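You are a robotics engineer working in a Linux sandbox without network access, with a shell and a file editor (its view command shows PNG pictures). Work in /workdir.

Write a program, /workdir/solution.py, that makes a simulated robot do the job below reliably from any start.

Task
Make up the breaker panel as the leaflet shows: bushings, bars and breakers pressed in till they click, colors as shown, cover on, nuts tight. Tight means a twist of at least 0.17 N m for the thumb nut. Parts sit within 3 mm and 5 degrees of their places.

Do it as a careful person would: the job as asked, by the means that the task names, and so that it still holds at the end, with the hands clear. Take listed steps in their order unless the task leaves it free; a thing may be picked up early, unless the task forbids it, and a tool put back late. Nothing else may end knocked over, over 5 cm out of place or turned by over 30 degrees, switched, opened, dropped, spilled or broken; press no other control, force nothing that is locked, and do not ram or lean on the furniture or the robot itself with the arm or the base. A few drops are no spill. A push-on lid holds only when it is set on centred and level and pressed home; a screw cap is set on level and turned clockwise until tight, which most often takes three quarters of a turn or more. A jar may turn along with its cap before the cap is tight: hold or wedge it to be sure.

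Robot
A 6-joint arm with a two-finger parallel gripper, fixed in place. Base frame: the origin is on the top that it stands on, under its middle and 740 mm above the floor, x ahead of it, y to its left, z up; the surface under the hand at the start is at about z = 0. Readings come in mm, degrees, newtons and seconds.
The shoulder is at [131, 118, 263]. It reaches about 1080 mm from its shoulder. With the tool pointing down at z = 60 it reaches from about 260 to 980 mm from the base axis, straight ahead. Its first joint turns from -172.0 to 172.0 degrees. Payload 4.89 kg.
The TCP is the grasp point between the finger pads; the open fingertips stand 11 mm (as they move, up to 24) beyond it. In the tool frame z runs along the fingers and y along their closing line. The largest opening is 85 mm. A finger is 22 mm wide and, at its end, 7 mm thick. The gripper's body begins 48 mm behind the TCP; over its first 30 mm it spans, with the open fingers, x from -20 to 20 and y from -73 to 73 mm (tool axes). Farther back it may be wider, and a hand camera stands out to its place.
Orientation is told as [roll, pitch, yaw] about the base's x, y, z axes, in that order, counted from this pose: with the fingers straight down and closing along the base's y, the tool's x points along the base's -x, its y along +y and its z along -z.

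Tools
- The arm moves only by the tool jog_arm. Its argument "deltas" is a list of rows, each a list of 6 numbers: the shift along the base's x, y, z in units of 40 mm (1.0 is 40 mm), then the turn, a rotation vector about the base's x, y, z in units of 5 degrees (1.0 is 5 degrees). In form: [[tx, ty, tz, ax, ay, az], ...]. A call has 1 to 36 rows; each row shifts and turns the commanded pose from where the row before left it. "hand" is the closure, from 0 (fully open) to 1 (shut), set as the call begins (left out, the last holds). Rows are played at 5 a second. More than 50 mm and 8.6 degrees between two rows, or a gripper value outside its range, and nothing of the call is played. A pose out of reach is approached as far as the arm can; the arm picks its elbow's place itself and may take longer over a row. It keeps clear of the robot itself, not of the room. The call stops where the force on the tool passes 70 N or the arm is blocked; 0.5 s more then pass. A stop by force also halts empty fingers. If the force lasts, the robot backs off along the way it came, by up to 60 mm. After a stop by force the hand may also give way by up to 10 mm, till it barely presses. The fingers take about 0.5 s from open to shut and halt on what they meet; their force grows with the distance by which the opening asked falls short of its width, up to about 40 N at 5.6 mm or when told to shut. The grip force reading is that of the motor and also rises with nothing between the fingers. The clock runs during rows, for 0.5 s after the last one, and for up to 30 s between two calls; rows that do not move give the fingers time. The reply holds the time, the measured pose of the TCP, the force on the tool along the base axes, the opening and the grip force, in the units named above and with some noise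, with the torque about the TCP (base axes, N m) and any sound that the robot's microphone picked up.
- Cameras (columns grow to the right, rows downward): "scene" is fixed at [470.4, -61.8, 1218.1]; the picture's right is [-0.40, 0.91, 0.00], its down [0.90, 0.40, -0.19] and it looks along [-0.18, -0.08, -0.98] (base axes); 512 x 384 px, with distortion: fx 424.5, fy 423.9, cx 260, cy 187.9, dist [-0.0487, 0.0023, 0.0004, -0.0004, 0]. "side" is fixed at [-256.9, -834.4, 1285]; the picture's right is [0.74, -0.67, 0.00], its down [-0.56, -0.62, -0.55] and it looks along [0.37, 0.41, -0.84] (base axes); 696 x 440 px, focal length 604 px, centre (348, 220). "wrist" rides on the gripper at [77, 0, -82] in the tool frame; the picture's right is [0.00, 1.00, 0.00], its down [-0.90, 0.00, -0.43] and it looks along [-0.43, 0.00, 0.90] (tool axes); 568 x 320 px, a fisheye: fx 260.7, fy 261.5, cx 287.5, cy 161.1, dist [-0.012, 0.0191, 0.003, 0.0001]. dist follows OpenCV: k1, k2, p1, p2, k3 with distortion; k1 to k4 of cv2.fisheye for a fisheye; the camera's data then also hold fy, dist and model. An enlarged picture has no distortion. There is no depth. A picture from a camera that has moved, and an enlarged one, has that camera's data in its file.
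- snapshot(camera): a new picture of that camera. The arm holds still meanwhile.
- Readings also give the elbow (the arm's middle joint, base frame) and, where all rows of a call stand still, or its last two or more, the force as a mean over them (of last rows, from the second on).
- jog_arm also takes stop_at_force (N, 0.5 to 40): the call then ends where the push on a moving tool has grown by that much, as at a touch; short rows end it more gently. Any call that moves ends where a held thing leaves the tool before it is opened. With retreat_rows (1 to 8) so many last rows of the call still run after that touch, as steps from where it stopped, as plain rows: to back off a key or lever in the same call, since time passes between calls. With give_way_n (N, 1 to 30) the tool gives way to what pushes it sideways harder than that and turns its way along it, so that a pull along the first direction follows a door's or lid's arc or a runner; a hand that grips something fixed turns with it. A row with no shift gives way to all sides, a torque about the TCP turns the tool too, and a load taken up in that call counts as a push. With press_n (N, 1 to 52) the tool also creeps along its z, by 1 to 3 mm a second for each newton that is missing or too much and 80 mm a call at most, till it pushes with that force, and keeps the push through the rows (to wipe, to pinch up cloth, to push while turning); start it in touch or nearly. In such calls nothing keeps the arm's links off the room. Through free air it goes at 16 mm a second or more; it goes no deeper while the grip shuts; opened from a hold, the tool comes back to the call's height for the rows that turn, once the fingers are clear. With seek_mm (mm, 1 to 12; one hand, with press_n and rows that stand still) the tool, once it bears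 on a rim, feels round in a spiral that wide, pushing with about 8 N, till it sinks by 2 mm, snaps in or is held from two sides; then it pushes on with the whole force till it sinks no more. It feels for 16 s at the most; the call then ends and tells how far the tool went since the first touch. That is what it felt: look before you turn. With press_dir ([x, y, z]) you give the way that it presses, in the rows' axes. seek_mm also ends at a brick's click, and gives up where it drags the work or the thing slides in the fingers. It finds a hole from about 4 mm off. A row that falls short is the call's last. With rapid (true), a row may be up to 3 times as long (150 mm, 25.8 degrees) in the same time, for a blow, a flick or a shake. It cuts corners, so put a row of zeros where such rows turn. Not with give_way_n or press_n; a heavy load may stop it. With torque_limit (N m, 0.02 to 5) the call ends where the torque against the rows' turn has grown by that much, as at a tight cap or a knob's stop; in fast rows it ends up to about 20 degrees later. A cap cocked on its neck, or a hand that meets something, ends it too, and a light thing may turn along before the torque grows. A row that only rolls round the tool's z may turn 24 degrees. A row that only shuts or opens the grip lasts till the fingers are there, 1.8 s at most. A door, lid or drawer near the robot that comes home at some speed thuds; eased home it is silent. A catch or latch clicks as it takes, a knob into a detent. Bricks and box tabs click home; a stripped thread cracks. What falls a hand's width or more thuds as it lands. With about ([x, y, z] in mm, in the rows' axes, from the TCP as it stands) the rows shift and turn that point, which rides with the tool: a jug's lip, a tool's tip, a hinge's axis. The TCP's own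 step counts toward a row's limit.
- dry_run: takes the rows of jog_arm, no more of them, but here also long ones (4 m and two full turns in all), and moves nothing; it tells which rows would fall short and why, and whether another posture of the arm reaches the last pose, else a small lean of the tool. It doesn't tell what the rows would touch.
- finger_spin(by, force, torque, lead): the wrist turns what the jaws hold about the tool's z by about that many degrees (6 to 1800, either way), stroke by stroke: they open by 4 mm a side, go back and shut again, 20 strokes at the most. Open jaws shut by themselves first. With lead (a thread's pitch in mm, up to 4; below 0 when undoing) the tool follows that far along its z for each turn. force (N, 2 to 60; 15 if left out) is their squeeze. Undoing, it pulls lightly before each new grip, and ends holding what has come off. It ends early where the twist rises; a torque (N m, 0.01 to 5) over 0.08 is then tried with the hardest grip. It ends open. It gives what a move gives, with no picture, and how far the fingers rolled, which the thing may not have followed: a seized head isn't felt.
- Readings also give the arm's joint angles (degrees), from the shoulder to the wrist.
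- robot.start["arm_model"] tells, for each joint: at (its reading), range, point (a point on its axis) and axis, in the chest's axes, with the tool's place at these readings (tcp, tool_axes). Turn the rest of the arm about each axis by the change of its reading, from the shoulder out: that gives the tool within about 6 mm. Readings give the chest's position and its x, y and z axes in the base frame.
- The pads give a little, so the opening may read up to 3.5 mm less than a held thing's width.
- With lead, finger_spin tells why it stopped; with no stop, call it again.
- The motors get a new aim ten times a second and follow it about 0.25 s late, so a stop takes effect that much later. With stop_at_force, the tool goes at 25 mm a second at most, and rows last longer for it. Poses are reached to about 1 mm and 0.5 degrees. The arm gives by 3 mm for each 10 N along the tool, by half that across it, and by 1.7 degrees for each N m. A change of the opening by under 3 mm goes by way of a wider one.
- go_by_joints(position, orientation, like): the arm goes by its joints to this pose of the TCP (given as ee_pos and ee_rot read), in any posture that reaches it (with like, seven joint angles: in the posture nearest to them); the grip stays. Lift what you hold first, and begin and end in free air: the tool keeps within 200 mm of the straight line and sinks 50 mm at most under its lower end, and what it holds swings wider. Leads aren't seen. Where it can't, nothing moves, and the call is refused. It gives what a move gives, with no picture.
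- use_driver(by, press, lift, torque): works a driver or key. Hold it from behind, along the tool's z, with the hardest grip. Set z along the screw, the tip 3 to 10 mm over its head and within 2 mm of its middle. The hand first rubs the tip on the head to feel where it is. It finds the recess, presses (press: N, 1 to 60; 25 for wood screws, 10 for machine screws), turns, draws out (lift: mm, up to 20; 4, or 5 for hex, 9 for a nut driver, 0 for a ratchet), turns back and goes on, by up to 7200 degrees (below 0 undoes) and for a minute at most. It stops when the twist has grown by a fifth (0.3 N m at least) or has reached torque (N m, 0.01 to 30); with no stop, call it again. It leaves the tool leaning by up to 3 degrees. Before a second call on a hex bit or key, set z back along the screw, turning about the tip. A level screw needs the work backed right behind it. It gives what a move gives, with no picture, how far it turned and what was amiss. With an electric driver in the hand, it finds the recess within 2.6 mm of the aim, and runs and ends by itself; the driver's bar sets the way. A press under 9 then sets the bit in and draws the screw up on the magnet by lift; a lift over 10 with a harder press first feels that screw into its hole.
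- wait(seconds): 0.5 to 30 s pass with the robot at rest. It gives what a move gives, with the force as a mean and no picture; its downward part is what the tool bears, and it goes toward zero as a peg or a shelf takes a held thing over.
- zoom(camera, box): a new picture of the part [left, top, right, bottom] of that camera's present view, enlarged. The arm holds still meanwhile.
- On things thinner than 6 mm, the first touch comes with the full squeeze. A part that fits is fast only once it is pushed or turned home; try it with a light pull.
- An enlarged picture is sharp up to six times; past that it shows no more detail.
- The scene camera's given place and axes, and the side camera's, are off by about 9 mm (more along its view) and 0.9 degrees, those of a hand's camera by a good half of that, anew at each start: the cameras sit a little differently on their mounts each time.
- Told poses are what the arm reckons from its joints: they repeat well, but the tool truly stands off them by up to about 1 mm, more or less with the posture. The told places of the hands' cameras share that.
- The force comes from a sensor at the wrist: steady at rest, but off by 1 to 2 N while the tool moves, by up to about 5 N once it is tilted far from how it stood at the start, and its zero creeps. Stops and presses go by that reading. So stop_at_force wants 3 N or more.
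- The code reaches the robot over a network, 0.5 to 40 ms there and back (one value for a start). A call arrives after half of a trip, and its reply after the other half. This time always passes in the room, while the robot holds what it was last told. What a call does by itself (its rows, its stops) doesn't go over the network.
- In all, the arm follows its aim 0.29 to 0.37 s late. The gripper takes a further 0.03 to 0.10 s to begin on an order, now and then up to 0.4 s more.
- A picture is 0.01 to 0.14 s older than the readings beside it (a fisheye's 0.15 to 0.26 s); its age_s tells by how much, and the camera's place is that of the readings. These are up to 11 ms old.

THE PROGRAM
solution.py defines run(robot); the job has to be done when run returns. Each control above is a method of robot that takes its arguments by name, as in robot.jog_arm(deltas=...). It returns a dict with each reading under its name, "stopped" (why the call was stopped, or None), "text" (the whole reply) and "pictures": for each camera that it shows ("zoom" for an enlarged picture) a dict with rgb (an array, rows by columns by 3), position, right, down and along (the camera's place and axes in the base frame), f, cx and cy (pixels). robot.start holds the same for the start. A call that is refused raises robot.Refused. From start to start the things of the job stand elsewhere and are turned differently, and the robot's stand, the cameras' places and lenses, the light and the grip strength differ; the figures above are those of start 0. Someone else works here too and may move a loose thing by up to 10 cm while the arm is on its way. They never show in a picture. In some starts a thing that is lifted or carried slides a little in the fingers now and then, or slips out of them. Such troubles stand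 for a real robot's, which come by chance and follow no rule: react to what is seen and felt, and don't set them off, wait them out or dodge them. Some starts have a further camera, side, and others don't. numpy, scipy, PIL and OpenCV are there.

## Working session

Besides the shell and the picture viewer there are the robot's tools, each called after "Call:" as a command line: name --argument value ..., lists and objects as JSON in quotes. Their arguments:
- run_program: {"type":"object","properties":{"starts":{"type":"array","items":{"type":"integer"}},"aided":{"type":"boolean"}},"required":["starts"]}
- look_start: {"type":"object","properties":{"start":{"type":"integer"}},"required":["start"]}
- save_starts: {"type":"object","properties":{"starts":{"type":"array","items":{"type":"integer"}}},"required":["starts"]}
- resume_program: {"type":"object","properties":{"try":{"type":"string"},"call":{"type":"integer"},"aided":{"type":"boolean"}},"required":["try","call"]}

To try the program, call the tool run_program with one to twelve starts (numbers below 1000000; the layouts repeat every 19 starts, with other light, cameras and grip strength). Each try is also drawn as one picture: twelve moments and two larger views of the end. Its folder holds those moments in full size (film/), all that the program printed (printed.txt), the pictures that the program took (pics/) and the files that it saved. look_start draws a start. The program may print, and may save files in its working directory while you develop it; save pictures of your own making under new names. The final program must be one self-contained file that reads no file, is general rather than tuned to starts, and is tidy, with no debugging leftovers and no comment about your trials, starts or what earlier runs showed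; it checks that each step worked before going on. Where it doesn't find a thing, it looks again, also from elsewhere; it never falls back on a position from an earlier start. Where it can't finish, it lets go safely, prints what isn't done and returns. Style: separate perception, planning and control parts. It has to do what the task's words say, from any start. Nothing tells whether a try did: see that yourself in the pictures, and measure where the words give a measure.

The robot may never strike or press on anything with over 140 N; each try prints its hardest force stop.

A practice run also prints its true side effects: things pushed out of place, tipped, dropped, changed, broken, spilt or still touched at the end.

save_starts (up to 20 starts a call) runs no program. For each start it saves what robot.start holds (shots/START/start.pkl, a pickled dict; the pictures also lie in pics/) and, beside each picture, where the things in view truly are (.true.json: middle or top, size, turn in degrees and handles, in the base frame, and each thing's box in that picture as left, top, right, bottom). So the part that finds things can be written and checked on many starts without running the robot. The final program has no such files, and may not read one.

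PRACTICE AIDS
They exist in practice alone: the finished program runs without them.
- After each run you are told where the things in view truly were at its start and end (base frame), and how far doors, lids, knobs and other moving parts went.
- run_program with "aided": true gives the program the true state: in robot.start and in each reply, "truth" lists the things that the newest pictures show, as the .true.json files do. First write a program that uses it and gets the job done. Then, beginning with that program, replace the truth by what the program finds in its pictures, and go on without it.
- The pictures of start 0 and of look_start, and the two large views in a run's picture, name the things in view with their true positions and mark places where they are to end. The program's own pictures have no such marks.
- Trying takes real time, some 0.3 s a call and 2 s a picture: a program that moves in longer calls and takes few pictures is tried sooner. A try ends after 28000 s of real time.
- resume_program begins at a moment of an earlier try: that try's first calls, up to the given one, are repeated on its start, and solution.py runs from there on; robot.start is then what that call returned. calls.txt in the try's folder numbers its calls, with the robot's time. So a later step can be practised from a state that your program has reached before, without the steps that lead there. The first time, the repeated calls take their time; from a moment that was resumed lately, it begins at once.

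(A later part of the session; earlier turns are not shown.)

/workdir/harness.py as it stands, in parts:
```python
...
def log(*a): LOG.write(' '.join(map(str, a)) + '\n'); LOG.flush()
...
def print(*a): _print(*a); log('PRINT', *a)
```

Call:
run_program --starts '[39,40,41,42,43,44,45,46,47,48,49,50]'

```text
start 39: the program ran to its end; ended at 2705 s after 1522 calls; force stops 0; side effects: none; picture: runs/028_start39/film.png
truly, at the start (base frame, mm): panel cover middle [271.0, 233.0, 12.0], turned -88.0 degrees; feeder bushing middle [512.0, 204.0, 11.0], turned -120.0 degrees; cable bushing middle [434.0, 271.0, 11.0], turned -110.0 degrees; cable bushing middle [477.0, 147.0, 11.0], turned -90.0 degrees; cable bushing middle [554.0, 51.0, 11.0], turned -54.0 degrees; cable bushing middle [325.0, 29.0, 11.0], turned -68.0 degrees; neutral bar middle [123.0, -360.0, 11.0], turned -94.0 degrees; ground bar middle [179.0, -611.0, 11.0], turned -82.0 degrees; main breaker middle [384.0, -418.0, 37.0], turned -90.0 degrees; red breaker middle [425.0, -659.0, 37.0], turned -68.0 degrees; yellow breaker middle [285.0, -413.0, 37.0], turned -88.0 degrees; blue breaker middle [278.0, -640.0, 37.0], turned -107.0 degrees; white breaker middle [299.0, -535.0, 37.0], turned -96.0 degrees; yellow breaker middle [285.0, -587.0, 37.0], turned -90.0 degrees; green breaker middle [262.0, -473.0, 37.0], turned -89.0 degrees; blue breaker middle [506.0, -481.0, 37.0], turned -97.0 degrees
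truly, at the end (base frame, mm): panel cover middle [300.0, -191.0, 97.0], turned -90.0 degrees; feeder bushing middle [368.0, -75.0, 24.0], turned -127.0 degrees; cable bushing middle [368.0, -198.0, 24.0], turned 175.0 degrees; cable bushing middle [368.0, -140.0, 24.0], turned -136.0 degrees; neutral bar middle [225.0, -118.0, 32.0], turned -90.0 degrees; ground bar middle [225.0, -262.0, 32.0], turned -90.0 degrees; main breaker middle [294.0, -76.0, 64.0], turned -90.0 degrees; red breaker middle [294.0, -126.0, 64.0], turned -90.0 degrees; yellow breaker middle [294.0, -165.0, 64.0], turned -91.0 degrees; blue breaker middle [294.0, -292.0, 64.0], turned -90.0 degrees; white breaker middle [294.0, -215.0, 64.0], turned -90.0 degrees; yellow breaker middle [294.0, -317.0, 64.0], turned -90.0 degrees; green breaker middle [294.0, -266.0, 64.0], turned -90.0 degrees; blue breaker middle [294.0, -190.0, 64.0], turned -90.0 degrees; yellow breaker middle [294.0, -241.0, 64.0], turned -90.0 degrees; thumb nut middle [294.0, -37.0, 100.0], turned -145.0 degrees
green breaker in slot 9: the green breaker slipped out of the fingers
thumb nut on the left stud: the nut isn't on its stud
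thumb nut on the left stud: the nut isn't on its stud
thumb nut on the left stud: the nut isn't on its stud
thumb nut on the left stud: the nut isn't on its stud
thumb nut on the left stud: the nut isn't on its stud
thumb nut on the left stud: the nut isn't on its stud
thumb nut on the left stud: the nut isn't on its stud
thumb nut on the left stud: the nut isn't on its stud
stopped: the thumb nut on the left stud doesn't work out
Not done: thumb nut on the left stud; thumb nut on the right stud

start 40: the program ran to its end; ended at 3067 s after 1201 calls; force stops 0; side effects: none; picture: runs/028_start40/film.png
truly, at the start (base frame, mm): panel cover middle [271.0, 182.0, 12.0], turned -90.0 degrees; feeder bushing middle [514.0, 252.0, 11.0], turned -107.0 degrees; cable bushing middle [430.0, 271.0, 11.0], turned -73.0 degrees; cable bushing middle [490.0, 181.0, 11.0], turned -100.0 degrees; cable bushing middle [505.0, -31.0, 11.0], turned -104.0 degrees; cable bushing middle [461.0, 64.0, 11.0], turned -75.0 degrees; neutral bar middle [121.0, -357.0, 11.0], turned -91.0 degrees; ground bar middle [185.0, -627.0, 11.0], turned -95.0 degrees; main breaker middle [382.0, -443.0, 37.0], turned -93.0 degrees; red breaker middle [467.0, -631.0, 37.0], turned -119.0 degrees; yellow breaker middle [287.0, -402.0, 37.0], turned -87.0 degrees; blue breaker middle [304.0, -651.0, 37.0], turned -80.0 degrees; white breaker middle [295.0, -523.0, 37.0], turned -91.0 degrees; yellow breaker middle [278.0, -584.0, 37.0], turned -91.0 degrees; green breaker middle [282.0, -472.0, 37.0], turned -92.0 degrees; blue breaker middle [423.0, -510.0, 37.0], turned -81.0 degrees
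truly, at the end (base frame, mm): panel cover middle [271.0, 182.0, 12.0], turned -90.0 degrees; feeder bushing middle [368.0, -75.0, 24.0], turned -175.0 degrees; cable bushing middle [368.0, -314.0, 24.0], turned -162.0 degrees; cable bushing middle [481.0, -160.0, 14.0], turned -46.0 degrees; cable bushing middle [368.0, -256.0, 24.0], turned 59.0 degrees; cable bushing middle [368.0, -198.0, 24.0], turned -120.0 degrees; neutral bar middle [225.0, -118.0, 32.0], turned -90.0 degrees; ground bar middle [225.0, -262.0, 32.0], turned -90.0 degrees; main breaker middle [294.0, -76.0, 64.0], turned -90.0 degrees; red breaker middle [294.0, -127.0, 64.0], turned -90.0 degrees; yellow breaker middle [475.0, 248.0, 37.0], turned 32.0 degrees; blue breaker middle [290.0, -478.0, 37.0], turned 20.0 degrees; white breaker middle [175.0, -500.0, 37.0], turned 103.0 degrees; yellow breaker middle [275.0, -652.0, 37.0], turned -71.0 degrees; green breaker middle [451.0, 125.0, 37.0], turned 109.0 degrees; blue breaker middle [294.0, -190.0, 64.0], turned -90.0 degrees
cable bushing in hole 4: (dropped)
yellow breaker in slot 5: (dropped)
yellow breaker in slot 5: the fingers missed the yellow breaker
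stopped: DEV TIME LIMIT
Not done: white breaker in slot 7; yellow breaker in slot 8; green breaker in slot 9; blue breaker in slot 10; yellow breaker in slot 11; cover on the

start 41: the program ran to its end; ended at 1875 s after 907 calls; force stops 0; side effects: none; picture: runs/028_start41/film.png
truly, at the start (base frame, mm): panel cover middle [269.0, 210.0, 12.0], turned -89.0 degrees; feeder bushing middle [516.0, 145.0, 11.0], turned -58.0 degrees; cable bushing middle [516.0, 234.0, 11.0], turned -113.0 degrees; cable bushing middle [521.0, 86.0, 11.0], turned -79.0 degrees; cable bushing middle [459.0, 137.0, 11.0], turned -82.0 degrees; cable bushing middle [440.0, 9.0, 11.0], turned -55.0 degrees; neutral bar middle [151.0, -409.0, 11.0], turned -65.0 degrees; ground bar middle [159.0, -566.0, 11.0], turned -51.0 degrees; main breaker middle [392.0, -430.0, 37.0], turned -91.0 degrees; red breaker middle [461.0, -634.0, 37.0], turned -79.0 degrees; yellow breaker middle [277.0, -425.0, 37.0], turned -90.0 degrees; blue breaker middle [296.0, -657.0, 37.0], turned -102.0 degrees; white breaker middle [275.0, -525.0, 37.0], turned -106.0 degrees; yellow breaker middle [294.0, -577.0, 37.0], turned -93.0 degrees; green breaker middle [285.0, -474.0, 37.0], turned -90.0 degrees; blue breaker middle [379.0, -500.0, 37.0], turned -88.0 degrees
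truly, at the end (base frame, mm): panel cover middle [299.0, -190.0, 97.0], turned -90.0 degrees; feeder bushing middle [368.0, -75.0, 24.0], turned -67.0 degrees; cable bushing middle [368.0, -314.0, 24.0], turned 173.0 degrees; cable bushing middle [368.0, -198.0, 24.0], turned -124.0 degrees; cable bushing middle [368.0, -256.0, 24.0], turned -141.0 degrees; neutral bar middle [225.0, -118.0, 32.0], turned -90.0 degrees; ground bar middle [225.0, -262.0, 32.0], turned -90.0 degrees; main breaker middle [294.0, -76.0, 64.0], turned -90.0 degrees; red breaker middle [294.0, -126.0, 64.0], turned -90.0 degrees; yellow breaker middle [294.0, -164.0, 64.0], turned -90.0 degrees; blue breaker middle [294.0, -291.0, 64.0], turned -90.0 degrees; white breaker middle [294.0, -215.0, 64.0], turned -90.0 degrees; yellow breaker middle [294.0, -241.0, 64.0], turned -90.0 degrees; green breaker middle [294.0, -266.0, 64.0], turned -90.0 degrees; blue breaker middle [294.0, -190.0, 64.0], turned -90.0 degrees; yellow breaker middle [294.0, -317.0, 64.0], turned -90.0 degrees
thumb nut on the left stud: (dropped)
thumb nut on the left stud: the nut doesn't get tight
thumb nut on the left stud: the nut doesn't get tight
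thumb nut on the left stud: the arm fell short by 42 mm and 15 degrees
The panel is made up.

start 42: the program ran to its end; ended at 1890 s after 940 calls; force stops 0; side effects: none; picture: runs/028_start42/film.png
truly, at the start (base frame, mm): panel cover middle [277.0, 227.0, 12.0], turned -86.0 degrees; feeder bushing middle [501.0, 291.0, 11.0], turned -52.0 degrees; cable bushing middle [511.0, 193.0, 11.0], turned -102.0 degrees; cable bushing middle [433.0, 174.0, 11.0], turned -102.0 degrees; cable bushing middle [448.0, 105.0, 11.0], turned -65.0 degrees; cable bushing middle [425.0, 18.0, 11.0], turned -123.0 degrees; neutral bar middle [67.0, -376.0, 11.0], turned -94.0 degrees; ground bar middle [147.0, -548.0, 11.0], turned -61.0 degrees; main breaker middle [383.0, -415.0, 37.0], turned -91.0 degrees; red breaker middle [474.0, -652.0, 37.0], turned -119.0 degrees; yellow breaker middle [269.0, -425.0, 37.0], turned -91.0 degrees; blue breaker middle [338.0, -685.0, 37.0], turned -117.0 degrees; white breaker middle [304.0, -532.0, 37.0], turned -89.0 degrees; yellow breaker middle [300.0, -599.0, 37.0], turned -114.0 degrees; green breaker middle [269.0, -487.0, 37.0], turned -95.0 degrees; blue breaker middle [509.0, -419.0, 37.0], turned -94.0 degrees
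truly, at the end (base frame, mm): panel cover middle [300.0, -190.0, 97.0], turned -90.0 degrees; feeder bushing middle [368.0, -75.0, 24.0], turned -67.0 degrees; cable bushing middle [368.0, -314.0, 24.0], turned -176.0 degrees; cable bushing middle [368.0, -256.0, 24.0], turned -162.0 degrees; cable bushing middle [368.0, -198.0, 24.0], turned -99.0 degrees; neutral bar middle [225.0, -118.0, 32.0], turned 90.0 degrees; ground bar middle [225.0, -262.0, 32.0], turned 90.0 degrees; main breaker middle [294.0, -76.0, 64.0], turned -90.0 degrees; red breaker middle [294.0, -126.0, 64.0], turned -90.0 degrees; yellow breaker middle [294.0, -164.0, 64.0], turned -90.0 degrees; blue breaker middle [294.0, -291.0, 64.0], turned -90.0 degrees; white breaker middle [294.0, -215.0, 64.0], turned -90.0 degrees; yellow breaker middle [294.0, -241.0, 64.0], turned -90.0 degrees; green breaker middle [294.0, -266.0, 64.0], turned -90.0 degrees; blue breaker middle [294.0, -190.0, 64.0], turned -90.0 degrees; yellow breaker middle [294.0, -317.0, 64.0], turned -90.0 degrees
cable bushing in hole 3: the fingers missed the cable bushing
neutral bar in its seat: it didn't click
ground bar in its seat: the ground bar slipped out of the fingers
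ground bar in its seat: it didn't click
The panel is made up.

start 43: the program ran to its end; ended at 2557 s after 1193 calls; force stops 0; side effects: none; picture: runs/028_start43/film.png
truly, at the start (base frame, mm): panel cover middle [288.0, 198.0, 12.0], turned -85.0 degrees; feeder bushing middle [500.0, 277.0, 11.0], turned -118.0 degrees; cable bushing middle [497.0, 122.0, 11.0], turned -69.0 degrees; cable bushing middle [455.0, 193.0, 11.0], turned -88.0 degrees; cable bushing middle [571.0, 65.0, 11.0], turned -69.0 degrees; cable bushing middle [456.0, 42.0, 11.0], turned -57.0 degrees; neutral bar middle [105.0, -398.0, 11.0], turned -64.0 degrees; ground bar middle [179.0, -568.0, 11.0], turned -121.0 degrees; main breaker middle [383.0, -438.0, 37.0], turned -95.0 degrees; red breaker middle [509.0, -537.0, 37.0], turned -65.0 degrees; yellow breaker middle [284.0, -415.0, 37.0], turned -70.0 degrees; blue breaker middle [342.0, -684.0, 37.0], turned -66.0 degrees; white breaker middle [297.0, -518.0, 37.0], turned -90.0 degrees; yellow breaker middle [288.0, -595.0, 37.0], turned -85.0 degrees; green breaker middle [285.0, -474.0, 37.0], turned -90.0 degrees; blue breaker middle [406.0, -508.0, 37.0], turned -93.0 degrees
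truly, at the end (base frame, mm): panel cover middle [299.0, -190.0, 97.0], turned -90.0 degrees; feeder bushing middle [368.0, -75.0, 24.0], turned 176.0 degrees; cable bushing middle [368.0, -140.0, 24.0], turned -114.0 degrees; cable bushing middle [368.0, -198.0, 24.0], turned -147.0 degrees; cable bushing middle [368.0, -256.0, 24.0], turned 24.0 degrees; neutral bar middle [225.0, -118.0, 32.0], turned -90.0 degrees; ground bar middle [225.0, -262.0, 32.0], turned -90.0 degrees; main breaker middle [294.0, -76.0, 64.0], turned -90.0 degrees; red breaker middle [294.0, -126.0, 64.0], turned -90.0 degrees; yellow breaker middle [294.0, -164.0, 64.0], turned -90.0 degrees; blue breaker middle [294.0, -291.0, 64.0], turned -90.0 degrees; white breaker middle [294.0, -215.0, 64.0], turned -90.0 degrees; yellow breaker middle [294.0, -317.0, 64.0], turned -90.0 degrees; green breaker middle [294.0, -266.0, 64.0], turned -90.0 degrees; blue breaker middle [294.0, -190.0, 64.0], turned -90.0 degrees; yellow breaker middle [294.0, -241.0, 64.0], turned -90.0 degrees
searching: no station to look from
feeder bushing in hole 1: the fingers missed the feeder bushing
cable bushing in hole 2: (dropped)
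thumb nut on the right stud: the thumb nut is no longer where it was
The panel is made up.

start 44: the program ran to its end; ended at 1392 s after 741 calls; force stops 2, the hardest at 70 N; side effects: none; picture: runs/028_start44/film.png
truly, at the start (base frame, mm): panel cover middle [276.0, 226.0, 12.0], turned -96.0 degrees; feeder bushing middle [536.0, 239.0, 11.0], turned -126.0 degrees; cable bushing middle [439.0, 258.0, 11.0], turned -100.0 degrees; cable bushing middle [501.0, 88.0, 11.0], turned -109.0 degrees; cable bushing middle [508.0, 33.0, 11.0], turned -85.0 degrees; cable bushing middle [445.0, 32.0, 11.0], turned -97.0 degrees; neutral bar middle [110.0, -387.0, 11.0], turned -104.0 degrees; ground bar middle [123.0, -555.0, 11.0], turned -126.0 degrees; main breaker middle [426.0, -405.0, 37.0], turned -82.0 degrees; red breaker middle [463.0, -649.0, 37.0], turned -114.0 degrees; yellow breaker middle [292.0, -427.0, 37.0], turned -96.0 degrees; blue breaker middle [312.0, -667.0, 37.0], turned -108.0 degrees; white breaker middle [296.0, -537.0, 37.0], turned -86.0 degrees; yellow breaker middle [284.0, -593.0, 37.0], turned -110.0 degrees; green breaker middle [269.0, -476.0, 37.0], turned -87.0 degrees; blue breaker middle [420.0, -473.0, 37.0], turned -101.0 degrees
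truly, at the end (base frame, mm): panel cover middle [276.0, 226.0, 12.0], turned -96.0 degrees; feeder bushing middle [368.0, -75.0, 24.0], turned -149.0 degrees; cable bushing middle [368.0, -314.0, 24.0], turned -175.0 degrees; cable bushing middle [368.0, -256.0, 24.0], turned -166.0 degrees; cable bushing middle [368.0, -198.0, 24.0], turned -131.0 degrees; cable bushing middle [368.0, -140.0, 24.0], turned -127.0 degrees; neutral bar middle [133.0, -263.0, 8.0], turned -94.0 degrees; ground bar middle [123.0, -555.0, 11.0], turned -126.0 degrees; main breaker middle [426.0, -405.0, 37.0], turned -82.0 degrees; red breaker middle [463.0, -649.0, 37.0], turned -114.0 degrees; yellow breaker middle [292.0, -427.0, 37.0], turned -96.0 degrees; blue breaker middle [312.0, -667.0, 37.0], turned -108.0 degrees; white breaker middle [296.0, -537.0, 37.0], turned -86.0 degrees; yellow breaker middle [284.0, -593.0, 37.0], turned -110.0 degrees; green breaker middle [269.0, -476.0, 37.0], turned -87.0 degrees; blue breaker middle [420.0, -473.0, 37.0], turned -101.0 degrees
neutral bar in its seat: the fingers missed the neutral bar
neutral bar in its seat: the neutral bar slipped out of the fingers
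searching: no station to look from
searching: no station to look from
searching: no station to look from
searching: no station to look from
searching: no station to look from
searching: no station to look from
searching: no station to look from
stopped: the neutral bar can't be got hold of
Not done: neutral bar in its seat; ground bar in its seat; main breaker in slot 1; red breaker in slot 3; yellow breaker in slot 5; blue breaker in sl

start 45: the program ran to its end; ended at 1307 s after 636 calls; force stops 0; side effects: none; picture: runs/028_start45/film.png
truly, at the start (base frame, mm): panel cover middle [289.0, 208.0, 12.0], turned -93.0 degrees; feeder bushing middle [499.0, 255.0, 11.0], turned -101.0 degrees; cable bushing middle [439.0, 225.0, 11.0], turned -116.0 degrees; cable bushing middle [497.0, 86.0, 11.0], turned -74.0 degrees; cable bushing middle [468.0, 137.0, 11.0], turned -79.0 degrees; cable bushing middle [441.0, 71.0, 11.0], turned -113.0 degrees; neutral bar middle [117.0, -351.0, 11.0], turned -58.0 degrees; ground bar middle [106.0, -592.0, 11.0], turned -78.0 degrees; main breaker middle [412.0, -433.0, 37.0], turned -70.0 degrees; red breaker middle [387.0, -660.0, 37.0], turned -95.0 degrees; yellow breaker middle [269.0, -412.0, 37.0], turned -104.0 degrees; blue breaker middle [262.0, -664.0, 37.0], turned -91.0 degrees; white breaker middle [269.0, -536.0, 37.0], turned -90.0 degrees; yellow breaker middle [294.0, -595.0, 37.0], turned -99.0 degrees; green breaker middle [303.0, -475.0, 37.0], turned -75.0 degrees; blue breaker middle [411.0, -508.0, 37.0], turned -89.0 degrees
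truly, at the end (base frame, mm): panel cover middle [300.0, -189.0, 97.0], turned -90.0 degrees; feeder bushing middle [368.0, -75.0, 24.0], turned -125.0 degrees; cable bushing middle [368.0, -314.0, 24.0], turned 171.0 degrees; cable bushing middle [368.0, -256.0, 24.0], turned -59.0 degrees; cable bushing middle [368.0, -198.0, 24.0], turned -138.0 degrees; cable bushing middle [368.0, -140.0, 24.0], turned -159.0 degrees; neutral bar middle [225.0, -118.0, 32.0], turned -90.0 degrees; ground bar middle [225.0, -262.0, 32.0], turned -90.0 degrees; main breaker middle [294.0, -76.0, 64.0], turned -90.0 degrees; red breaker middle [294.0, -127.0, 64.0], turned -90.0 degrees; yellow breaker middle [294.0, -165.0, 64.0], turned -90.0 degrees; blue breaker middle [294.0, -292.0, 64.0], turned -90.0 degrees; white breaker middle [294.0, -215.0, 64.0], turned -90.0 degrees; yellow breaker middle [294.0, -241.0, 64.0], turned -90.0 degrees; green breaker middle [294.0, -266.0, 64.0], turned -90.0 degrees; blue breaker middle [294.0, -190.0, 64.0], turned -90.0 degrees
The panel is made up.

start 46: the program ran to its end; ended at 406 s after 197 calls; force stops 0; side effects: none; picture: runs/028_start46/film.png
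truly, at the start (base frame, mm): panel cover middle [251.0, 229.0, 12.0], turned -82.0 degrees; feeder bushing middle [471.0, 320.0, 11.0], turned -70.0 degrees; cable bushing middle [493.0, 165.0, 11.0], turned -105.0 degrees; cable bushing middle [413.0, 222.0, 11.0], turned -81.0 degrees; cable bushing middle [428.0, 129.0, 11.0], turned -80.0 degrees; cable bushing middle [440.0, 10.0, 11.0], turned -62.0 degrees; neutral bar middle [120.0, -426.0, 11.0], turned -77.0 degrees; ground bar middle [200.0, -586.0, 11.0], turned -92.0 degrees; main breaker middle [452.0, -419.0, 37.0], turned -67.0 degrees; red breaker middle [435.0, -644.0, 37.0], turned -84.0 degrees; yellow breaker middle [308.0, -404.0, 37.0], turned -91.0 degrees; blue breaker middle [262.0, -683.0, 37.0], turned -100.0 degrees; white breaker middle [301.0, -541.0, 37.0], turned -99.0 degrees; yellow breaker middle [313.0, -607.0, 37.0], turned -96.0 degrees; green breaker middle [292.0, -477.0, 37.0], turned -83.0 degrees; blue breaker middle [417.0, -499.0, 37.0], turned -82.0 degrees
truly, at the end (base frame, mm): panel cover middle [251.0, 229.0, 12.0], turned -82.0 degrees; feeder bushing middle [368.0, -75.0, 24.0], turned -94.0 degrees; cable bushing middle [368.0, -256.0, 24.0], turned -135.0 degrees; cable bushing middle [368.0, -314.0, 24.0], turned -154.0 degrees; cable bushing middle [368.0, -198.0, 24.0], turned -139.0 degrees; cable bushing middle [368.0, -140.0, 24.0], turned -92.0 degrees; neutral bar middle [243.0, -224.0, 33.0], turned -91.0 degrees; ground bar middle [200.0, -586.0, 11.0], turned -92.0 degrees; main breaker middle [452.0, -419.0, 37.0], turned -67.0 degrees; red breaker middle [435.0, -644.0, 37.0], turned -84.0 degrees; yellow breaker middle [308.0, -404.0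, 37.0], turned -91.0 degrees; blue breaker middle [262.0, -683.0, 37.0], turned -100.0 degrees; white breaker middle [301.0, -541.0, 37.0], turned -99.0 degrees; yellow breaker middle [313.0, -607.0, 37.0], turned -96.0 degrees; green breaker middle [292.0, -477.0, 37.0], turned -83.0 degrees; blue breaker middle [417.0, -499.0, 37.0], turned -82.0 degrees
neutral bar in its seat: (dropped)
searching: go_by_joints was refused: it found no way there; nothing moved
stopped: the neutral bar can't be got hold of
Not done: neutral bar in its seat; ground bar in its seat; main breaker in slot 1; red breaker in slot 3; yellow breaker in slot 5; blue breaker in sl

start 47: the program ran to its end; ended at 2744 s after 1191 calls; force stops 0; side effects: none; picture: runs/028_start47/film.png
truly, at the start (base frame, mm): panel cover middle [264.0, 215.0, 12.0], turned -93.0 degrees; feeder bushing middle [532.0, 228.0, 11.0], turned -57.0 degrees; cable bushing middle [532.0, 161.0, 11.0], turned -91.0 degrees; cable bushing middle [582.0, 50.0, 11.0], turned -62.0 degrees; cable bushing middle [427.0, 123.0, 11.0], turned -78.0 degrees; cable bushing middle [477.0, 43.0, 11.0], turned -100.0 degrees; neutral bar middle [93.0, -378.0, 11.0], turned -97.0 degrees; ground bar middle [106.0, -520.0, 11.0], turned -101.0 degrees; main breaker middle [395.0, -443.0, 37.0], turned -92.0 degrees; red breaker middle [484.0, -644.0, 37.0], turned -86.0 degrees; yellow breaker middle [292.0, -426.0, 37.0], turned -85.0 degrees; blue breaker middle [361.0, -677.0, 37.0], turned -116.0 degrees; white breaker middle [275.0, -540.0, 37.0], turned -87.0 degrees; yellow breaker middle [262.0, -622.0, 37.0], turned -66.0 degrees; green breaker middle [264.0, -480.0, 37.0],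 turned -93.0 degrees; blue breaker middle [494.0, -496.0, 37.0], turned -72.0 degrees
truly, at the end (base frame, mm): panel cover middle [300.0, -190.0, 97.0], turned -90.0 degrees; feeder bushing middle [368.0, -75.0, 24.0], turned -80.0 degrees; cable bushing middle [368.0, -256.0, 24.0], turned -151.0 degrees; cable bushing middle [368.0, -314.0, 24.0], turned -45.0 degrees; cable bushing middle [368.0, -198.0, 24.0], turned -122.0 degrees; cable bushing middle [368.0, -140.0, 24.0], turned -114.0 degrees; neutral bar middle [225.0, -118.0, 32.0], turned -90.0 degrees; ground bar middle [225.0, -262.0, 32.0], turned -90.0 degrees; main breaker middle [294.0, -76.0, 64.0], turned -90.0 degrees; red breaker middle [294.0, -127.0, 64.0], turned -90.0 degrees; yellow breaker middle [294.0, -165.0, 64.0], turned -90.0 degrees; blue breaker middle [294.0, -292.0, 64.0], turned -90.0 degrees; white breaker middle [294.0, -215.0, 64.0], turned -90.0 degrees; yellow breaker middle [294.0, -241.0, 64.0], turned -90.0 degrees; green breaker middle [294.0, -266.0, 64.0], turned -90.0 degrees; blue breaker middle [294.0, -190.0, 64.0], turned -90.0 degrees
ground bar in its seat: the fingers missed the ground bar
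yellow breaker in slot 8: the yellow breaker slipped out of the fingers
yellow breaker in slot 8: the fingers missed the yellow breaker
thumb nut on the left stud: the nut doesn't get tight
thumb nut on the right stud: the thumb nut is no longer where it was
thumb nut on the right stud: the thumb nut is no longer where it was
The panel is made up.

start 48: the program ran to its end; ended at 2450 s after 1092 calls; force stops 0; side effects: none; picture: runs/028_start48/film.png
truly, at the start (base frame, mm): panel cover middle [276.0, 202.0, 12.0], turned -94.0 degrees; feeder bushing middle [521.0, 271.0, 11.0], turned -88.0 degrees; cable bushing middle [568.0, 162.0, 11.0], turned -91.0 degrees; cable bushing middle [503.0, 108.0, 11.0], turned -97.0 degrees; cable bushing middle [435.0, 87.0, 11.0], turned -93.0 degrees; cable bushing middle [446.0, 0.0, 11.0], turned -65.0 degrees; neutral bar middle [128.0, -396.0, 11.0], turned -90.0 degrees; ground bar middle [100.0, -594.0, 11.0], turned -60.0 degrees; main breaker middle [417.0, -413.0, 37.0], turned -72.0 degrees; red breaker middle [524.0, -508.0, 37.0], turned -85.0 degrees; yellow breaker middle [301.0, -422.0, 37.0], turned -94.0 degrees; blue breaker middle [330.0, -671.0, 37.0], turned -115.0 degrees; white breaker middle [275.0, -522.0, 37.0], turned -96.0 degrees; yellow breaker middle [283.0, -605.0, 37.0], turned -106.0 degrees; green breaker middle [301.0, -469.0, 37.0], turned -87.0 degrees; blue breaker middle [412.0, -488.0, 37.0], turned -96.0 degrees
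truly, at the end (base frame, mm): panel cover middle [300.0, -190.0, 97.0], turned -90.0 degrees; feeder bushing middle [368.0, -75.0, 24.0], turned -111.0 degrees; cable bushing middle [368.0, -314.0, 24.0], turned -165.0 degrees; cable bushing middle [368.0, -256.0, 24.0], turned -157.0 degrees; cable bushing middle [368.0, -198.0, 24.0], turned -138.0 degrees; neutral bar middle [225.0, -118.0, 32.0], turned -90.0 degrees; ground bar middle [225.0, -262.0, 32.0], turned 90.0 degrees; main breaker middle [294.0, -76.0, 64.0], turned -90.0 degrees; red breaker middle [294.0, -126.0, 64.0], turned -90.0 degrees; yellow breaker middle [294.0, -164.0, 64.0], turned -90.0 degrees; blue breaker middle [294.0, -291.0, 64.0], turned -90.0 degrees; white breaker middle [294.0, -215.0, 64.0], turned -90.0 degrees; yellow breaker middle [294.0, -317.0, 64.0], turned -90.0 degrees; green breaker middle [294.0, -266.0, 64.0], turned -90.0 degrees; blue breaker middle [294.0, -190.0, 64.0], turned -90.0 degrees; yellow breaker middle [294.0, -241.0, 64.0], turned -90.0 degrees
ground bar in its seat: it didn't click
The panel is made up.

start 49: the program ran to its end; ended at 1002 s after 390 calls; force stops 0; side effects: none; picture: runs/028_start49/film.png
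truly, at the start (base frame, mm): panel cover middle [248.0, 211.0, 12.0], turned -81.0 degrees; feeder bushing middle [531.0, 299.0, 11.0], turned -119.0 degrees; cable bushing middle [417.0, 238.0, 11.0], turned -78.0 degrees; cable bushing middle [436.0, 159.0, 11.0], turned -88.0 degrees; cable bushing middle [529.0, 36.0, 11.0], turned -61.0 degrees; cable bushing middle [465.0, 66.0, 11.0], turned -95.0 degrees; neutral bar middle [85.0, -411.0, 11.0], turned -95.0 degrees; ground bar middle [182.0, -491.0, 11.0], turned -125.0 degrees; main breaker middle [425.0, -429.0, 37.0], turned -97.0 degrees; red breaker middle [492.0, -647.0, 37.0], turned -78.0 degrees; yellow breaker middle [297.0, -418.0, 37.0], turned -88.0 degrees; blue breaker middle [337.0, -649.0, 37.0], turned -81.0 degrees; white breaker middle [303.0, -525.0, 37.0], turned -87.0 degrees; yellow breaker middle [270.0, -586.0, 37.0], turned -101.0 degrees; green breaker middle [287.0, -479.0, 37.0], turned -89.0 degrees; blue breaker middle [460.0, -503.0, 37.0], turned -94.0 degrees
truly, at the end (base frame, mm): panel cover middle [248.0, 211.0, 12.0], turned -81.0 degrees; feeder bushing middle [368.0, -75.0, 24.0], turned 173.0 degrees; cable bushing middle [368.0, -314.0, 24.0], turned -151.0 degrees; cable bushing middle [368.0, -256.0, 24.0], turned -142.0 degrees; cable bushing middle [368.0, -198.0, 24.0], turned -135.0 degrees; cable bushing middle [368.0, -140.0, 24.0], turned -139.0 degrees; neutral bar middle [214.0, -185.0, 36.0], turned -85.0 degrees; ground bar middle [182.0, -491.0, 11.0], turned -125.0 degrees; main breaker middle [425.0, -429.0, 37.0], turned -97.0 degrees; red breaker middle [492.0, -647.0, 37.0], turned -78.0 degrees; yellow breaker middle [297.0, -418.0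, 37.0], turned -88.0 degrees; blue breaker middle [337.0, -649.0, 37.0], turned -81.0 degrees; white breaker middle [303.0, -525.0, 37.0], turned -87.0 degrees; yellow breaker middle [270.0, -586.0, 37.0], turned -101.0 degrees; green breaker middle [287.0, -479.0, 37.0], turned -89.0 degrees; blue breaker middle [460.0, -503.0, 37.0], turned -94.0 degrees
cable bushing in hole 4: the fingers missed the cable bushing
neutral bar in its seat: (dropped)
neutral bar in its seat: the fingers missed the neutral bar
stopped: the neutral bar can't be got hold of
Not done: neutral bar in its seat; ground bar in its seat; main breaker in slot 1; red breaker in slot 3; yellow breaker in slot 5; blue breaker in sl

start 50: the program ran to its end; ended at 1921 s after 907 calls; force stops 0; side effects: none; picture: runs/028_start50/film.png
truly, at the start (base frame, mm): panel cover middle [255.0, 195.0, 12.0], turned -90.0 degrees; feeder bushing middle [552.0, 171.0, 11.0], turned -96.0 degrees; cable bushing middle [444.0, 251.0, 11.0], turned -83.0 degrees; cable bushing middle [495.0, 67.0, 11.0], turned -97.0 degrees; cable bushing middle [556.0, 55.0, 11.0], turned -96.0 degrees; cable bushing middle [425.0, 70.0, 11.0], turned -72.0 degrees; neutral bar middle [154.0, -394.0, 11.0], turned -67.0 degrees; ground bar middle [159.0, -628.0, 11.0], turned -122.0 degrees; main breaker middle [415.0, -436.0, 37.0], turned -102.0 degrees; red breaker middle [415.0, -649.0, 37.0], turned -96.0 degrees; yellow breaker middle [272.0, -399.0, 37.0], turned -91.0 degrees; blue breaker middle [292.0, -644.0, 37.0], turned -87.0 degrees; white breaker middle [270.0, -538.0, 37.0], turned -87.0 degrees; yellow breaker middle [307.0, -596.0, 37.0], turned -88.0 degrees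; green breaker middle [271.0, -478.0, 37.0], turned -68.0 degrees; blue breaker middle [384.0, -509.0, 37.0], turned -87.0 degrees
truly, at the end (base frame, mm): panel cover middle [300.0, -191.0, 97.0], turned -90.0 degrees; feeder bushing middle [368.0, -75.0, 24.0], turned -103.0 degrees; cable bushing middle [368.0, -314.0, 24.0], turned -157.0 degrees; cable bushing middle [368.0, -198.0, 24.0], turned -141.0 degrees; cable bushing middle [368.0, -256.0, 24.0], turned -140.0 degrees; cable bushing middle [368.0, -140.0, 24.0], turned -117.0 degrees; neutral bar middle [225.0, -118.0, 32.0], turned -90.0 degrees; ground bar middle [225.0, -262.0, 32.0], turned -90.0 degrees; main breaker middle [294.0, -76.0, 64.0], turned -90.0 degrees; red breaker middle [294.0, -126.0, 64.0], turned -90.0 degrees; yellow breaker middle [294.0, -165.0, 64.0], turned -90.0 degrees; blue breaker middle [294.0, -292.0, 64.0], turned -90.0 degrees; white breaker middle [294.0, -215.0, 64.0], turned -90.0 degrees; yellow breaker middle [294.0, -317.0, 64.0], turned -90.0 degrees; green breaker middle [294.0, -266.0, 64.0], turned -90.0 degrees; blue breaker middle [294.0, -190.0, 64.0], turned -90.0 degrees
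ground bar in its seat: (dropped)
white breaker in slot 7: the white breaker slipped out of the fingers
green breaker in slot 9: (dropped)
The panel is made up.
```

```bash
cd /workdir; cp -r src src_028; grep -a "^   [A-Z]\|PRINT\|STEP\|INDU" runs/028_start40/log.txt | grep -av "FIND_PARTS \[\]" | sed 's/array//; s/np.float64//' | cut -c1-190 | sed -n 5,60p
```

```text
STEP 0 feeder bushing in hole 1
   INSPECT feeder bushing [513.8 254.3  11. ] up [0. 0. 1.] h 0 s 0.84 0.2s
   FIND_IN_HAND ('feeder bushing', [-0.9, -0.3, 0.8, -0.2, -0.3, -0.0]) 0.1s
   FIND_IN_HAND ('feeder bushing', [-0.1, 0.0, -0.1, 0.0, -0.3, 0.0]) 0.1s
STEP 1 cable bushing in hole 2
   INSPECT cable bushing [504.7 -29.7  11. ] up [0. 0. 1.] h 0 s 0.88 0.2s
   FIND_IN_HAND ('cable bushing', [-0.9, -0.0, 1.5, 0.1, -0.6, -0.0]) 0.1s
   FIND_IN_HAND ('cable bushing', [0.3, -0.1, -0.4, 0.0, -0.3, -0.0]) 0.1s
STEP 2 cable bushing in hole 3
   INSPECT cable bushing [460.6  64.4  11. ] up [0. 0. 1.] h 0 s 0.77 0.1s
   FIND_IN_HAND ('cable bushing', [-0.8, -0.0, 1.5, -0.1, -0.5, 0.0]) 0.1s
   FIND_IN_HAND ('cable bushing', [0.3, 0.2, -0.1, 0.0, -0.1, 0.0]) 0.1s
STEP 3 cable bushing in hole 4
   INSPECT cable bushing [489.7 182.   11. ] up [0. 0. 1.] h 0 s 0.83 0.2s
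   FIND_IN_HAND ('cable bushing', [-1.0, -0.1, 1.3, -0.2, -0.5, 0.0]) 0.1s
INDUCED
PRINT cable bushing in hole 4: (dropped)
   FIND_LEAFLET 0.37 0.2s
   FIND_TUMBLED (150.0, ([ 401., -221.,    0.]), 'cable bushing [ 368.5 -139.6   29.2] up [ 0.49  0.14 -0.86] h 99 s 0.34') 5.6s
   FIND_TUMBLED (36, ([ 369., -140.,    0.]), 'cable bushing [ 368.2 -139.2   29.7] up [ 0.01 -0.01 -1.  ] h 180 s 0.48') 10.3s
   FIND_TUMBLED (150.0, ([ 400., -300.,    0.]), 'cable bushing [ 369.4 -199.4   36.3] up [0.29 0.07 0.95] h 100 s 0.36') 8.1s
   FIND_TUMBLED (36, ([ 369., -199.,    0.]), 'cable bushing [ 368.1 -197.5   29.7] up [ 0.12  0.4  -0.91] h -168 s 0.39') 15.6s
   FIND_TUMBLED (150.0, ([ 294., -274.,    0.]), 'cable bushing [ 366.7 -197.7   29.8] up [ 0.52  0.03 -0.85] h 60 s 0.35') 7.6s
   FIND_TUMBLED (36, ([ 367., -198.,    0.]), 'cable bushing [ 366.6 -197.1   29.2] up [ 0.57 -0.03 -0.82] h 20 s 0.39') 10.8s
   FIND_TUMBLED (150.0, ([ 400., -100.,    0.]), 'cable bushing [ 368.2 -194.6   28. ] up [-0.05  0.07  1.  ] h -70 s 0.31') 7.9s
   FIND_TUMBLED (36, ([ 368., -195.,    0.]), 'cable bushing [ 368.1 -194.8   27. ] up [-0.02 -0.03 -1.  ] h -80 s 0.46') 15.8s
   PLAN_RELOCATION ('cable bushing [ 368.2 -139.2   29.7] up [ 0.01 -0.01 -1.  ] h 180 s 0.48', ((26.0), True, '[ 353.72 -145.66   45.18] [   0.2   50.  -155.8]', '[493.67 213.94  30.44] [ -
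   FIND_TUMBLED (150.0, ([500., 200.,   0.]), 'cable bushing [499.1 198.2  13.1] up [-0.76 -0.63 -0.17] h 8 s 0.73') 10.6s
   FIND_TUMBLED (36, ([499., 198.,   0.]), 'cable bushing [499.1 197.9  13.5] up [-0.76 -0.63 -0.16] h 9 s 0.85') 7.0s
   PLAN_RELOCATION ('cable bushing [499.1 197.9  13.5] up [-0.76 -0.63 -0.16] h 9 s 0.85', ((26.0), False, '[491.86 214.64  28.66] [  4.6 -39.9 -72.6]', '[483.23 206.31  26.43] [ -0.   59.3 
   FIND_TUMBLED (150.0, ([500., 200.,   0.]), 'cable bushing [480.5 185.6  13.4] up [ 0.99  0.02 -0.16] h -120 s 0.74') 8.4s
   FIND_TUMBLED (36, ([481., 186.,   0.]), 'cable bushing [480.6 185.4  13.5] up [ 0.02 -0.98 -0.17] h 145 s 0.88') 6.2s
   PLAN_RELOCATION ('cable bushing [480.6 185.4  13.5] up [ 0.02 -0.98 -0.17] h 145 s 0.88', ((26.0), False, '[468.81 171.55  28.53] [ -6.5 -39.8  57.7]', '[483.14 206.35  26.22] [  0.   60.
   FIND_PARTS ['cable bushing [455.5 227.1  11. ] up [0. 0. 1.] h 0 s 0.76'] 0.5s
   FIND_TUMBLED (150.0, ([500., 200.,   0.]), 'cable bushing [455.8 226.9  10.9] up [-0.05 -0.03 -1.  ] h -90 s 0.77') 8.8s
   FIND_TUMBLED (36, ([456., 227.,   0.]), 'cable bushing [455.5 226.6  10.9] up [ 0.01  0.01 -1.  ] h 90 s 0.91') 7.4s
   PLAN_RELOCATION ('cable bushing [455.5 226.6  10.9] up [ 0.01  0.01 -1.  ] h 90 s 0.91', ((26.0), True, '[447.64 233.43  27.57] [  0.8 -30.  -42.4]', '[484.81 193.11  24.66] [  -0.    60.
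   FIND_TUMBLED (150.0, ([500., 200.,   0.]), 'cable bushing [505.6 195.9  12.7] up [-0.03 -0.99 -0.15] h -60 s 0.76') 8.7s
   FIND_TUMBLED (36, ([506., 196.,   0.]), 'cable bushing [505.7 195.5  12.5] up [-0.03 -0.99 -0.14] h -60 s 0.87') 7.2s
   PLAN_RELOCATION ('cable bushing [505.7 195.5  12.5] up [-0.03 -0.99 -0.14] h -60 s 0.87', ((26.0), False, '[521.81 206.29  25.2 ] [-8.6 59.7 23.5]', '[486.11 193.71  28.39] [  0.  -37.9  
   FIND_PARTS ['cable bushing [499.6 200.2  11. ] up [0. 0. 1.] h 0 s 0.86'] 0.4s
   FIND_TUMBLED (150.0, ([501., 200.,   0.]), 'cable bushing [499.5 200.   10.6] up [ 0.02 -0.05  1.  ] h -180 s 0.77') 4.0s
   INSPECT cable bushing [499.6 199.1  11. ] up [0. 0. 1.] h -180 s 0.77 0.1s
   FIND_IN_HAND ('cable bushing', [-1.3, 0.1, 1.3, -0.0, -0.7, -0.0]) 0.1s
   FIND_IN_HAND ('cable bushing', [0.4, 0.1, 0.5, -0.0, 0.1, -0.0]) 0.1s
STEP 4 cable bushing in hole 5
   FIND_PARTS ['cable bushing [429.  271.6  11. ] up [0. 0. 1.] h 0 s 0.60'] 0.1s
   INSPECT cable bushing [429.  271.6  11. ] up [0. 0. 1.] h 0 s 0.87 0.3s
   FIND_IN_HAND ('cable bushing', [-1.5, -0.2, 2.1, 0.1, -1.4, 0.0]) 0.1s
   FIND_IN_HAND ('cable bushing', [-0.4, 0.1, 0.5, -0.1, -0.2, -0.0]) 0.1s
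STEP 5 neutral bar in its seat
   INSPECT neutral bar [ 121.7 -355.1   10.8] up [0. 0. 1.] h -1 s 0.87 0.3s
   FIND_IN_HAND ('neutral bar', [-1.0, -0.2, -1.6, -0.2, -1.5, 0.2]) 0.1s
   FIND_IN_HAND ('neutral bar', [0.6, 0.0, 0.7, 0.1, 0.8, 0.1]) 0.1s
STEP 6 ground bar in its seat
   INSPECT ground bar [ 185.2 -625.4   10.8] up [0. 0. 1.] h 175 s 0.93 0.3s
```

```bash
cd /workdir && cat > sm.py <<'E'
import sys,re,glob
f=glob.glob(f'runs/{sys.argv[1]}*/log.txt')[0]; a,b=(int(x) for x in (sys.argv[2:4] or (0,9999)))
n=0; step=None
for l in open(f,errors='ignore'):
    m=re.match(r'(\d+) ',l)
    if m: n=int(m[1]); continue
    if not a<=n<=b: continue
    l=re.sub(r'array|np.float64|\n','',l); l=re.sub(r'\[ +','[',re.sub(r' +',' ',l)).replace(' ]',']').replace("'",'').replace(', ',',')
    if l.startswith('STEP'): step=l; continue
    if re.match(r' (FIND_PARTS \[\]|INSPECT|FIND_IN_HAND|FIND_PANEL)|SAVED',l) and 'v' not in sys.argv[4:]: continue
    l=re.sub(r'FIND_TUMBLED \((\d+)[.0]*,\(\[[^\]]*\]\),',r'T\1 ',l); l=re.sub(r'PLAN_RELOCATION \([^\]]*\][^\]]*\] h \S+ s [\d.]+,','RELOC ',l)
    l=re.sub(r' [\d.]+s$','',l).replace(' breaker','').replace('cable ','')
    if step: print(step); step=None
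    print(n,l[:170])
E
python sm.py 028_start40 480 1300
```

```text
STEP 9 yellow breaker in slot 5
547 INDUCED
549 PRINT yellow in slot 5: (dropped)
554  FIND_LEAFLET 0.37
566  T150 yellow [276.7 -230.2 47.5] up [0.22 -0.39 -0.9] h 85 s 0.32)
575  T36 yellow [266.7 -249.2 48.2] up [0.51 0.24 -0.82] h -84 s 0.28)
587  T150 yellow [314.4 -262. 42.3] up [-0.02 0.55 -0.84] h 89 s 0.34)
596  T36 yellow [312.6 -257.1 56.7] up [0.14 -0.51 -0.85] h -92 s 0.27)
608  T150 yellow [295.2 -227.9 46.3] up [0.37 -0.55 -0.75] h 75 s 0.20)
620  T150 yellow [267.4 -311.8 57.3] up [0.53 -0.31 -0.79] h 169 s 0.27)
629  T36 yellow [266.3 -291.7 49.5] up [0.14 0.21 -0.97] h -89 s 0.37)
641  T150 yellow [228. -127.3 113.4] up [-0.03 0.27 -0.96] h -90 s 0.32)
647  PLAN_RETREAT [224.46 -130.13 289.8] [0. 3.4 13.1]
651  T36 yellow [211.2 -118.5 97.7] up [0. -0.25 -0.97] h 90 s 0.45)
663  T150 yellow [296.1 -214.1 62.4] up [-0.52 -0.58 -0.63] h 115 s 0.27)
672  T36 yellow [312. -243.5 54.9] up [-0.45 0.47 -0.76] h 74 s 0.31)
684  T150 yellow [307.4 -480.1 30.] up [0. 0.81 0.58] h -15 s 0.85)
693  T36 yellow [307.3 -480.1 29.7] up [-0. 0.82 0.58] h -15 s 0.83)
693  T150 yellow [294.7 -568.6 25.9] up [-0.56 0.13 -0.82] h -7 s 0.33)
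702  T36 yellow [292.7 -564.1 42.9] up [-0.22 -0.39 -0.89] h -177 s 0.28)
702  T150 white [293.9 -571.7 25.7] up [0. 0.9 0.44] h -3 s 0.69)
711  T36 white [293.9 -571.6 25.8] up [-0.01 0.9 0.43] h -3 s 0.77)
711  T150 green [270.4 -514.5 29.2] up [0.01 0.84 0.54] h -15 s 0.68)
720  T36 green [270.1 -514.8 28.7] up [0.01 0.83 0.56] h -15 s 0.76)
732  T150 yellow [288.3 -560.4 49.6] up [-0. -0.55 -0.84] h 176 s 0.31)
741  T36 yellow [294.2 -560.2 41.6] up [0. 0.86 -0.52] h -2 s 0.31)
754  T150 yellow [622.6 -410.8 95.] up [-0.18 0.37 -0.91] h 41 s 0.23)
754  RELOC ((75.0),False,[307.15 -480.68 38.04] [-0.2 20. -105.2],[469.45 246.66 42.68] [0. -34.7 31.1],([0.,0.,1.])))
778  FIND_PARTS [yellow [474.2 249.5 37.3] up [0. 0. 1.] h 122 s 0.85]
778  T150 yellow [474.3 249.7 36.4] up [0.01 -0. 1.] h 122 s 0.80)
778  RELOC ((75.0),False,[293.83 -573.83 30.64] [-0.6 20. -93.],[176.09 -571.79 41.48] [0. -44.2 -108.7],([-0.,-0.,1.])))
802  T150 blue [316.9 -697.2 11.3] up [0.03 -1. -0.01] h -159 s 0.59)
811  T36 blue [316.7 -697. 11.7] up [-0. 1. -0.03] h 22 s 0.80)
811  FIND_PARTS [white [175.4 -574.3 37.3] up [0. 0. 1.] h -18 s 0.96]
811  T150 white [175.5 -574.8 36.5] up [0.01 -0. 1.] h -19 s 0.78)
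811  T150 green [275. -496. 11.6] up [-0.02 1. -0.02] h -5 s 0.80)
820  T36 green [274.9 -496.1 11.7] up [-0.02 1. -0.03] h -5 s 0.83)
820  RELOC ((75.0),False,[224.61 -118.51 98.89] [0.1 60. 0.1],[451.38 120.71 25.06] [-0. -44.7 107.8],([0.,1.,0.])))
825 PRINT yellow in slot 5: the fingers missed the yellow
833  PLAN_RETREAT [270.18 -56.74 301.39] [0. -2.4 -127.9]
840  T150 yellow [265.8 -212.2 48.9] up [0.02 0.23 -0.97] h -90 s 0.36)
849  T36 yellow [267.6 -240.2 60.3] up [0.39 -0.18 -0.9] h 86 s 0.32)
861  T150 yellow [210.7 -118.9 97.6] up [-0. -0.28 -0.96] h 90 s 0.31)
870  T36 yellow [241.1 -111.5 71.8] up [-0.76 -0.06 -0.65] h 94 s 0.43)
882  T150 yellow [386.2 -208.6 54.9] up [-0.82 -0.1 -0.57] h -82 s 0.34)
891  T36 yellow [382.3 -202.6 76.8] up [0.02 -0.16 -0.99] h -90 s 0.25)
903  T150 yellow [273.4 -312.9 54.1] up [0.53 -0.3 -0.79] h 169 s 0.26)
912  T36 yellow [272.1 -317.8 46.6] up [-0.61 0.15 -0.78] h -6 s 0.30)
924  T150 yellow [299.7 -214.5 34.6] up [0.04 0.75 -0.67] h -90 s 0.23)
936  T150 yellow [323.1 -241.2 74.8] up [-0.4 -0.08 -0.91] h -107 s 0.24)
948  T150 yellow [-30. -170.9 113.7] up [-0.33 -0.66 -0.67] h 82 s 0.16)
960  T150 yellow [329.3 83.7 9.7] up [0.15 -0.98 0.16] h -90 s 0.30)
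969  T36 yellow [328.5 83.7 2.1] up [0.11 -0.98 0.18] h -89 s 0.25)
981  T150 yellow [275.5 -630.2 12.8] up [0.01 1. -0.02] h -3 s 0.79)
990  T36 yellow [275.6 -630.6 11.8] up [-0.02 1. -0.02] h -3 s 0.87)
990  RELOC ((75.0),False,[317.97 -700.13 18.42] [-0.2 0. -68.3],[150.63 -453.14 19.25] [-0. -1.5 -78.7],([0.,1.,0.])))
1016  T150 blue [149.8 -450.7 11.8] up [0. 1. 0.01] h 11 s 0.80)
1025  T36 blue [149.6 -450.6 12.] up [-0.01 1. -0.] h 11 s 0.86)
1025  RELOC ((75.0),False,[275.3 -493.3 19.28] [-1.7 50. -96.],[452.3 117.83 34.35] [0. -41.4 107.8],([-0.,0.,1.])))
1052  FIND_PARTS [green [450.2 126.4 37.3] up [0. 0. 1.] h -161 s 0.94]
1052  T150 green [450.3 126.6 36.6] up [-0. -0.01 1.] h -161 s 0.74)
1052  RELOC ((75.0),False,[275.85 -627.84 19.28] [-1.5 50. -93.8],[272.66 -642.93 34.43] [0. -40.9 -71.7],([0.,0.,1.])))
1079  FIND_PARTS [yellow [275.3 -650.1 37.3] up [0. 0. 1.] h 19 s 0.84]
1079  T150 yellow [275.2 -650. 36.6] up [0.01 -0. 1.] h 19 s 0.80)
1079  RELOC ((75.0),False,[150.27 -453.82 20.69] [-0.5 40. -79.3],[266.3 -474.14 40.61] [0. -50.2 -5.6],([0.,0.,1.])))
1105  FIND_PARTS [blue [274.2 -475.4 37.3] up [0. 0. 1.] h 84 s 0.97]
1105  T150 blue [274.6 -475.7 36.6] up [0. -0. 1.] h 84 s 0.79)
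STEP 11 white breaker in slot 7
1155 INDUCED
1157 PRINT white in slot 7: (dropped)
1171  T150 white [199.3 -495.2 11.7] up [-0. -1. 0.01] h 11 s 0.82)
1180  T36 white [199.2 -495.3 11.4] up [0. -1. 0.] h 11 s 0.87)
1180  FIND_PARTS [blue [289.4 -476.2 37.3] up [0. 0. 1.] h 110 s 0.77]
1180  T150 blue [289.5 -476.3 36.6] up [0. -0. 1.] h 110 s 0.79)
1180  RELOC ((75.0),True,[199.98 -499.44 20.09] [-0.1 40. 100.7],[173.05 -491.53 33.17] [0. -49.8 -77.],([-0.,-0.,1.])))
1200 PRINT stopped: DEV TIME LIMIT
1201 PRINT Not done: white in slot 7; yellow in slot 8; green in slot 9; blue in slot 10; yellow in slot 11; cover on the studs; thumb nut on the left stud; thumb nut on the r
```

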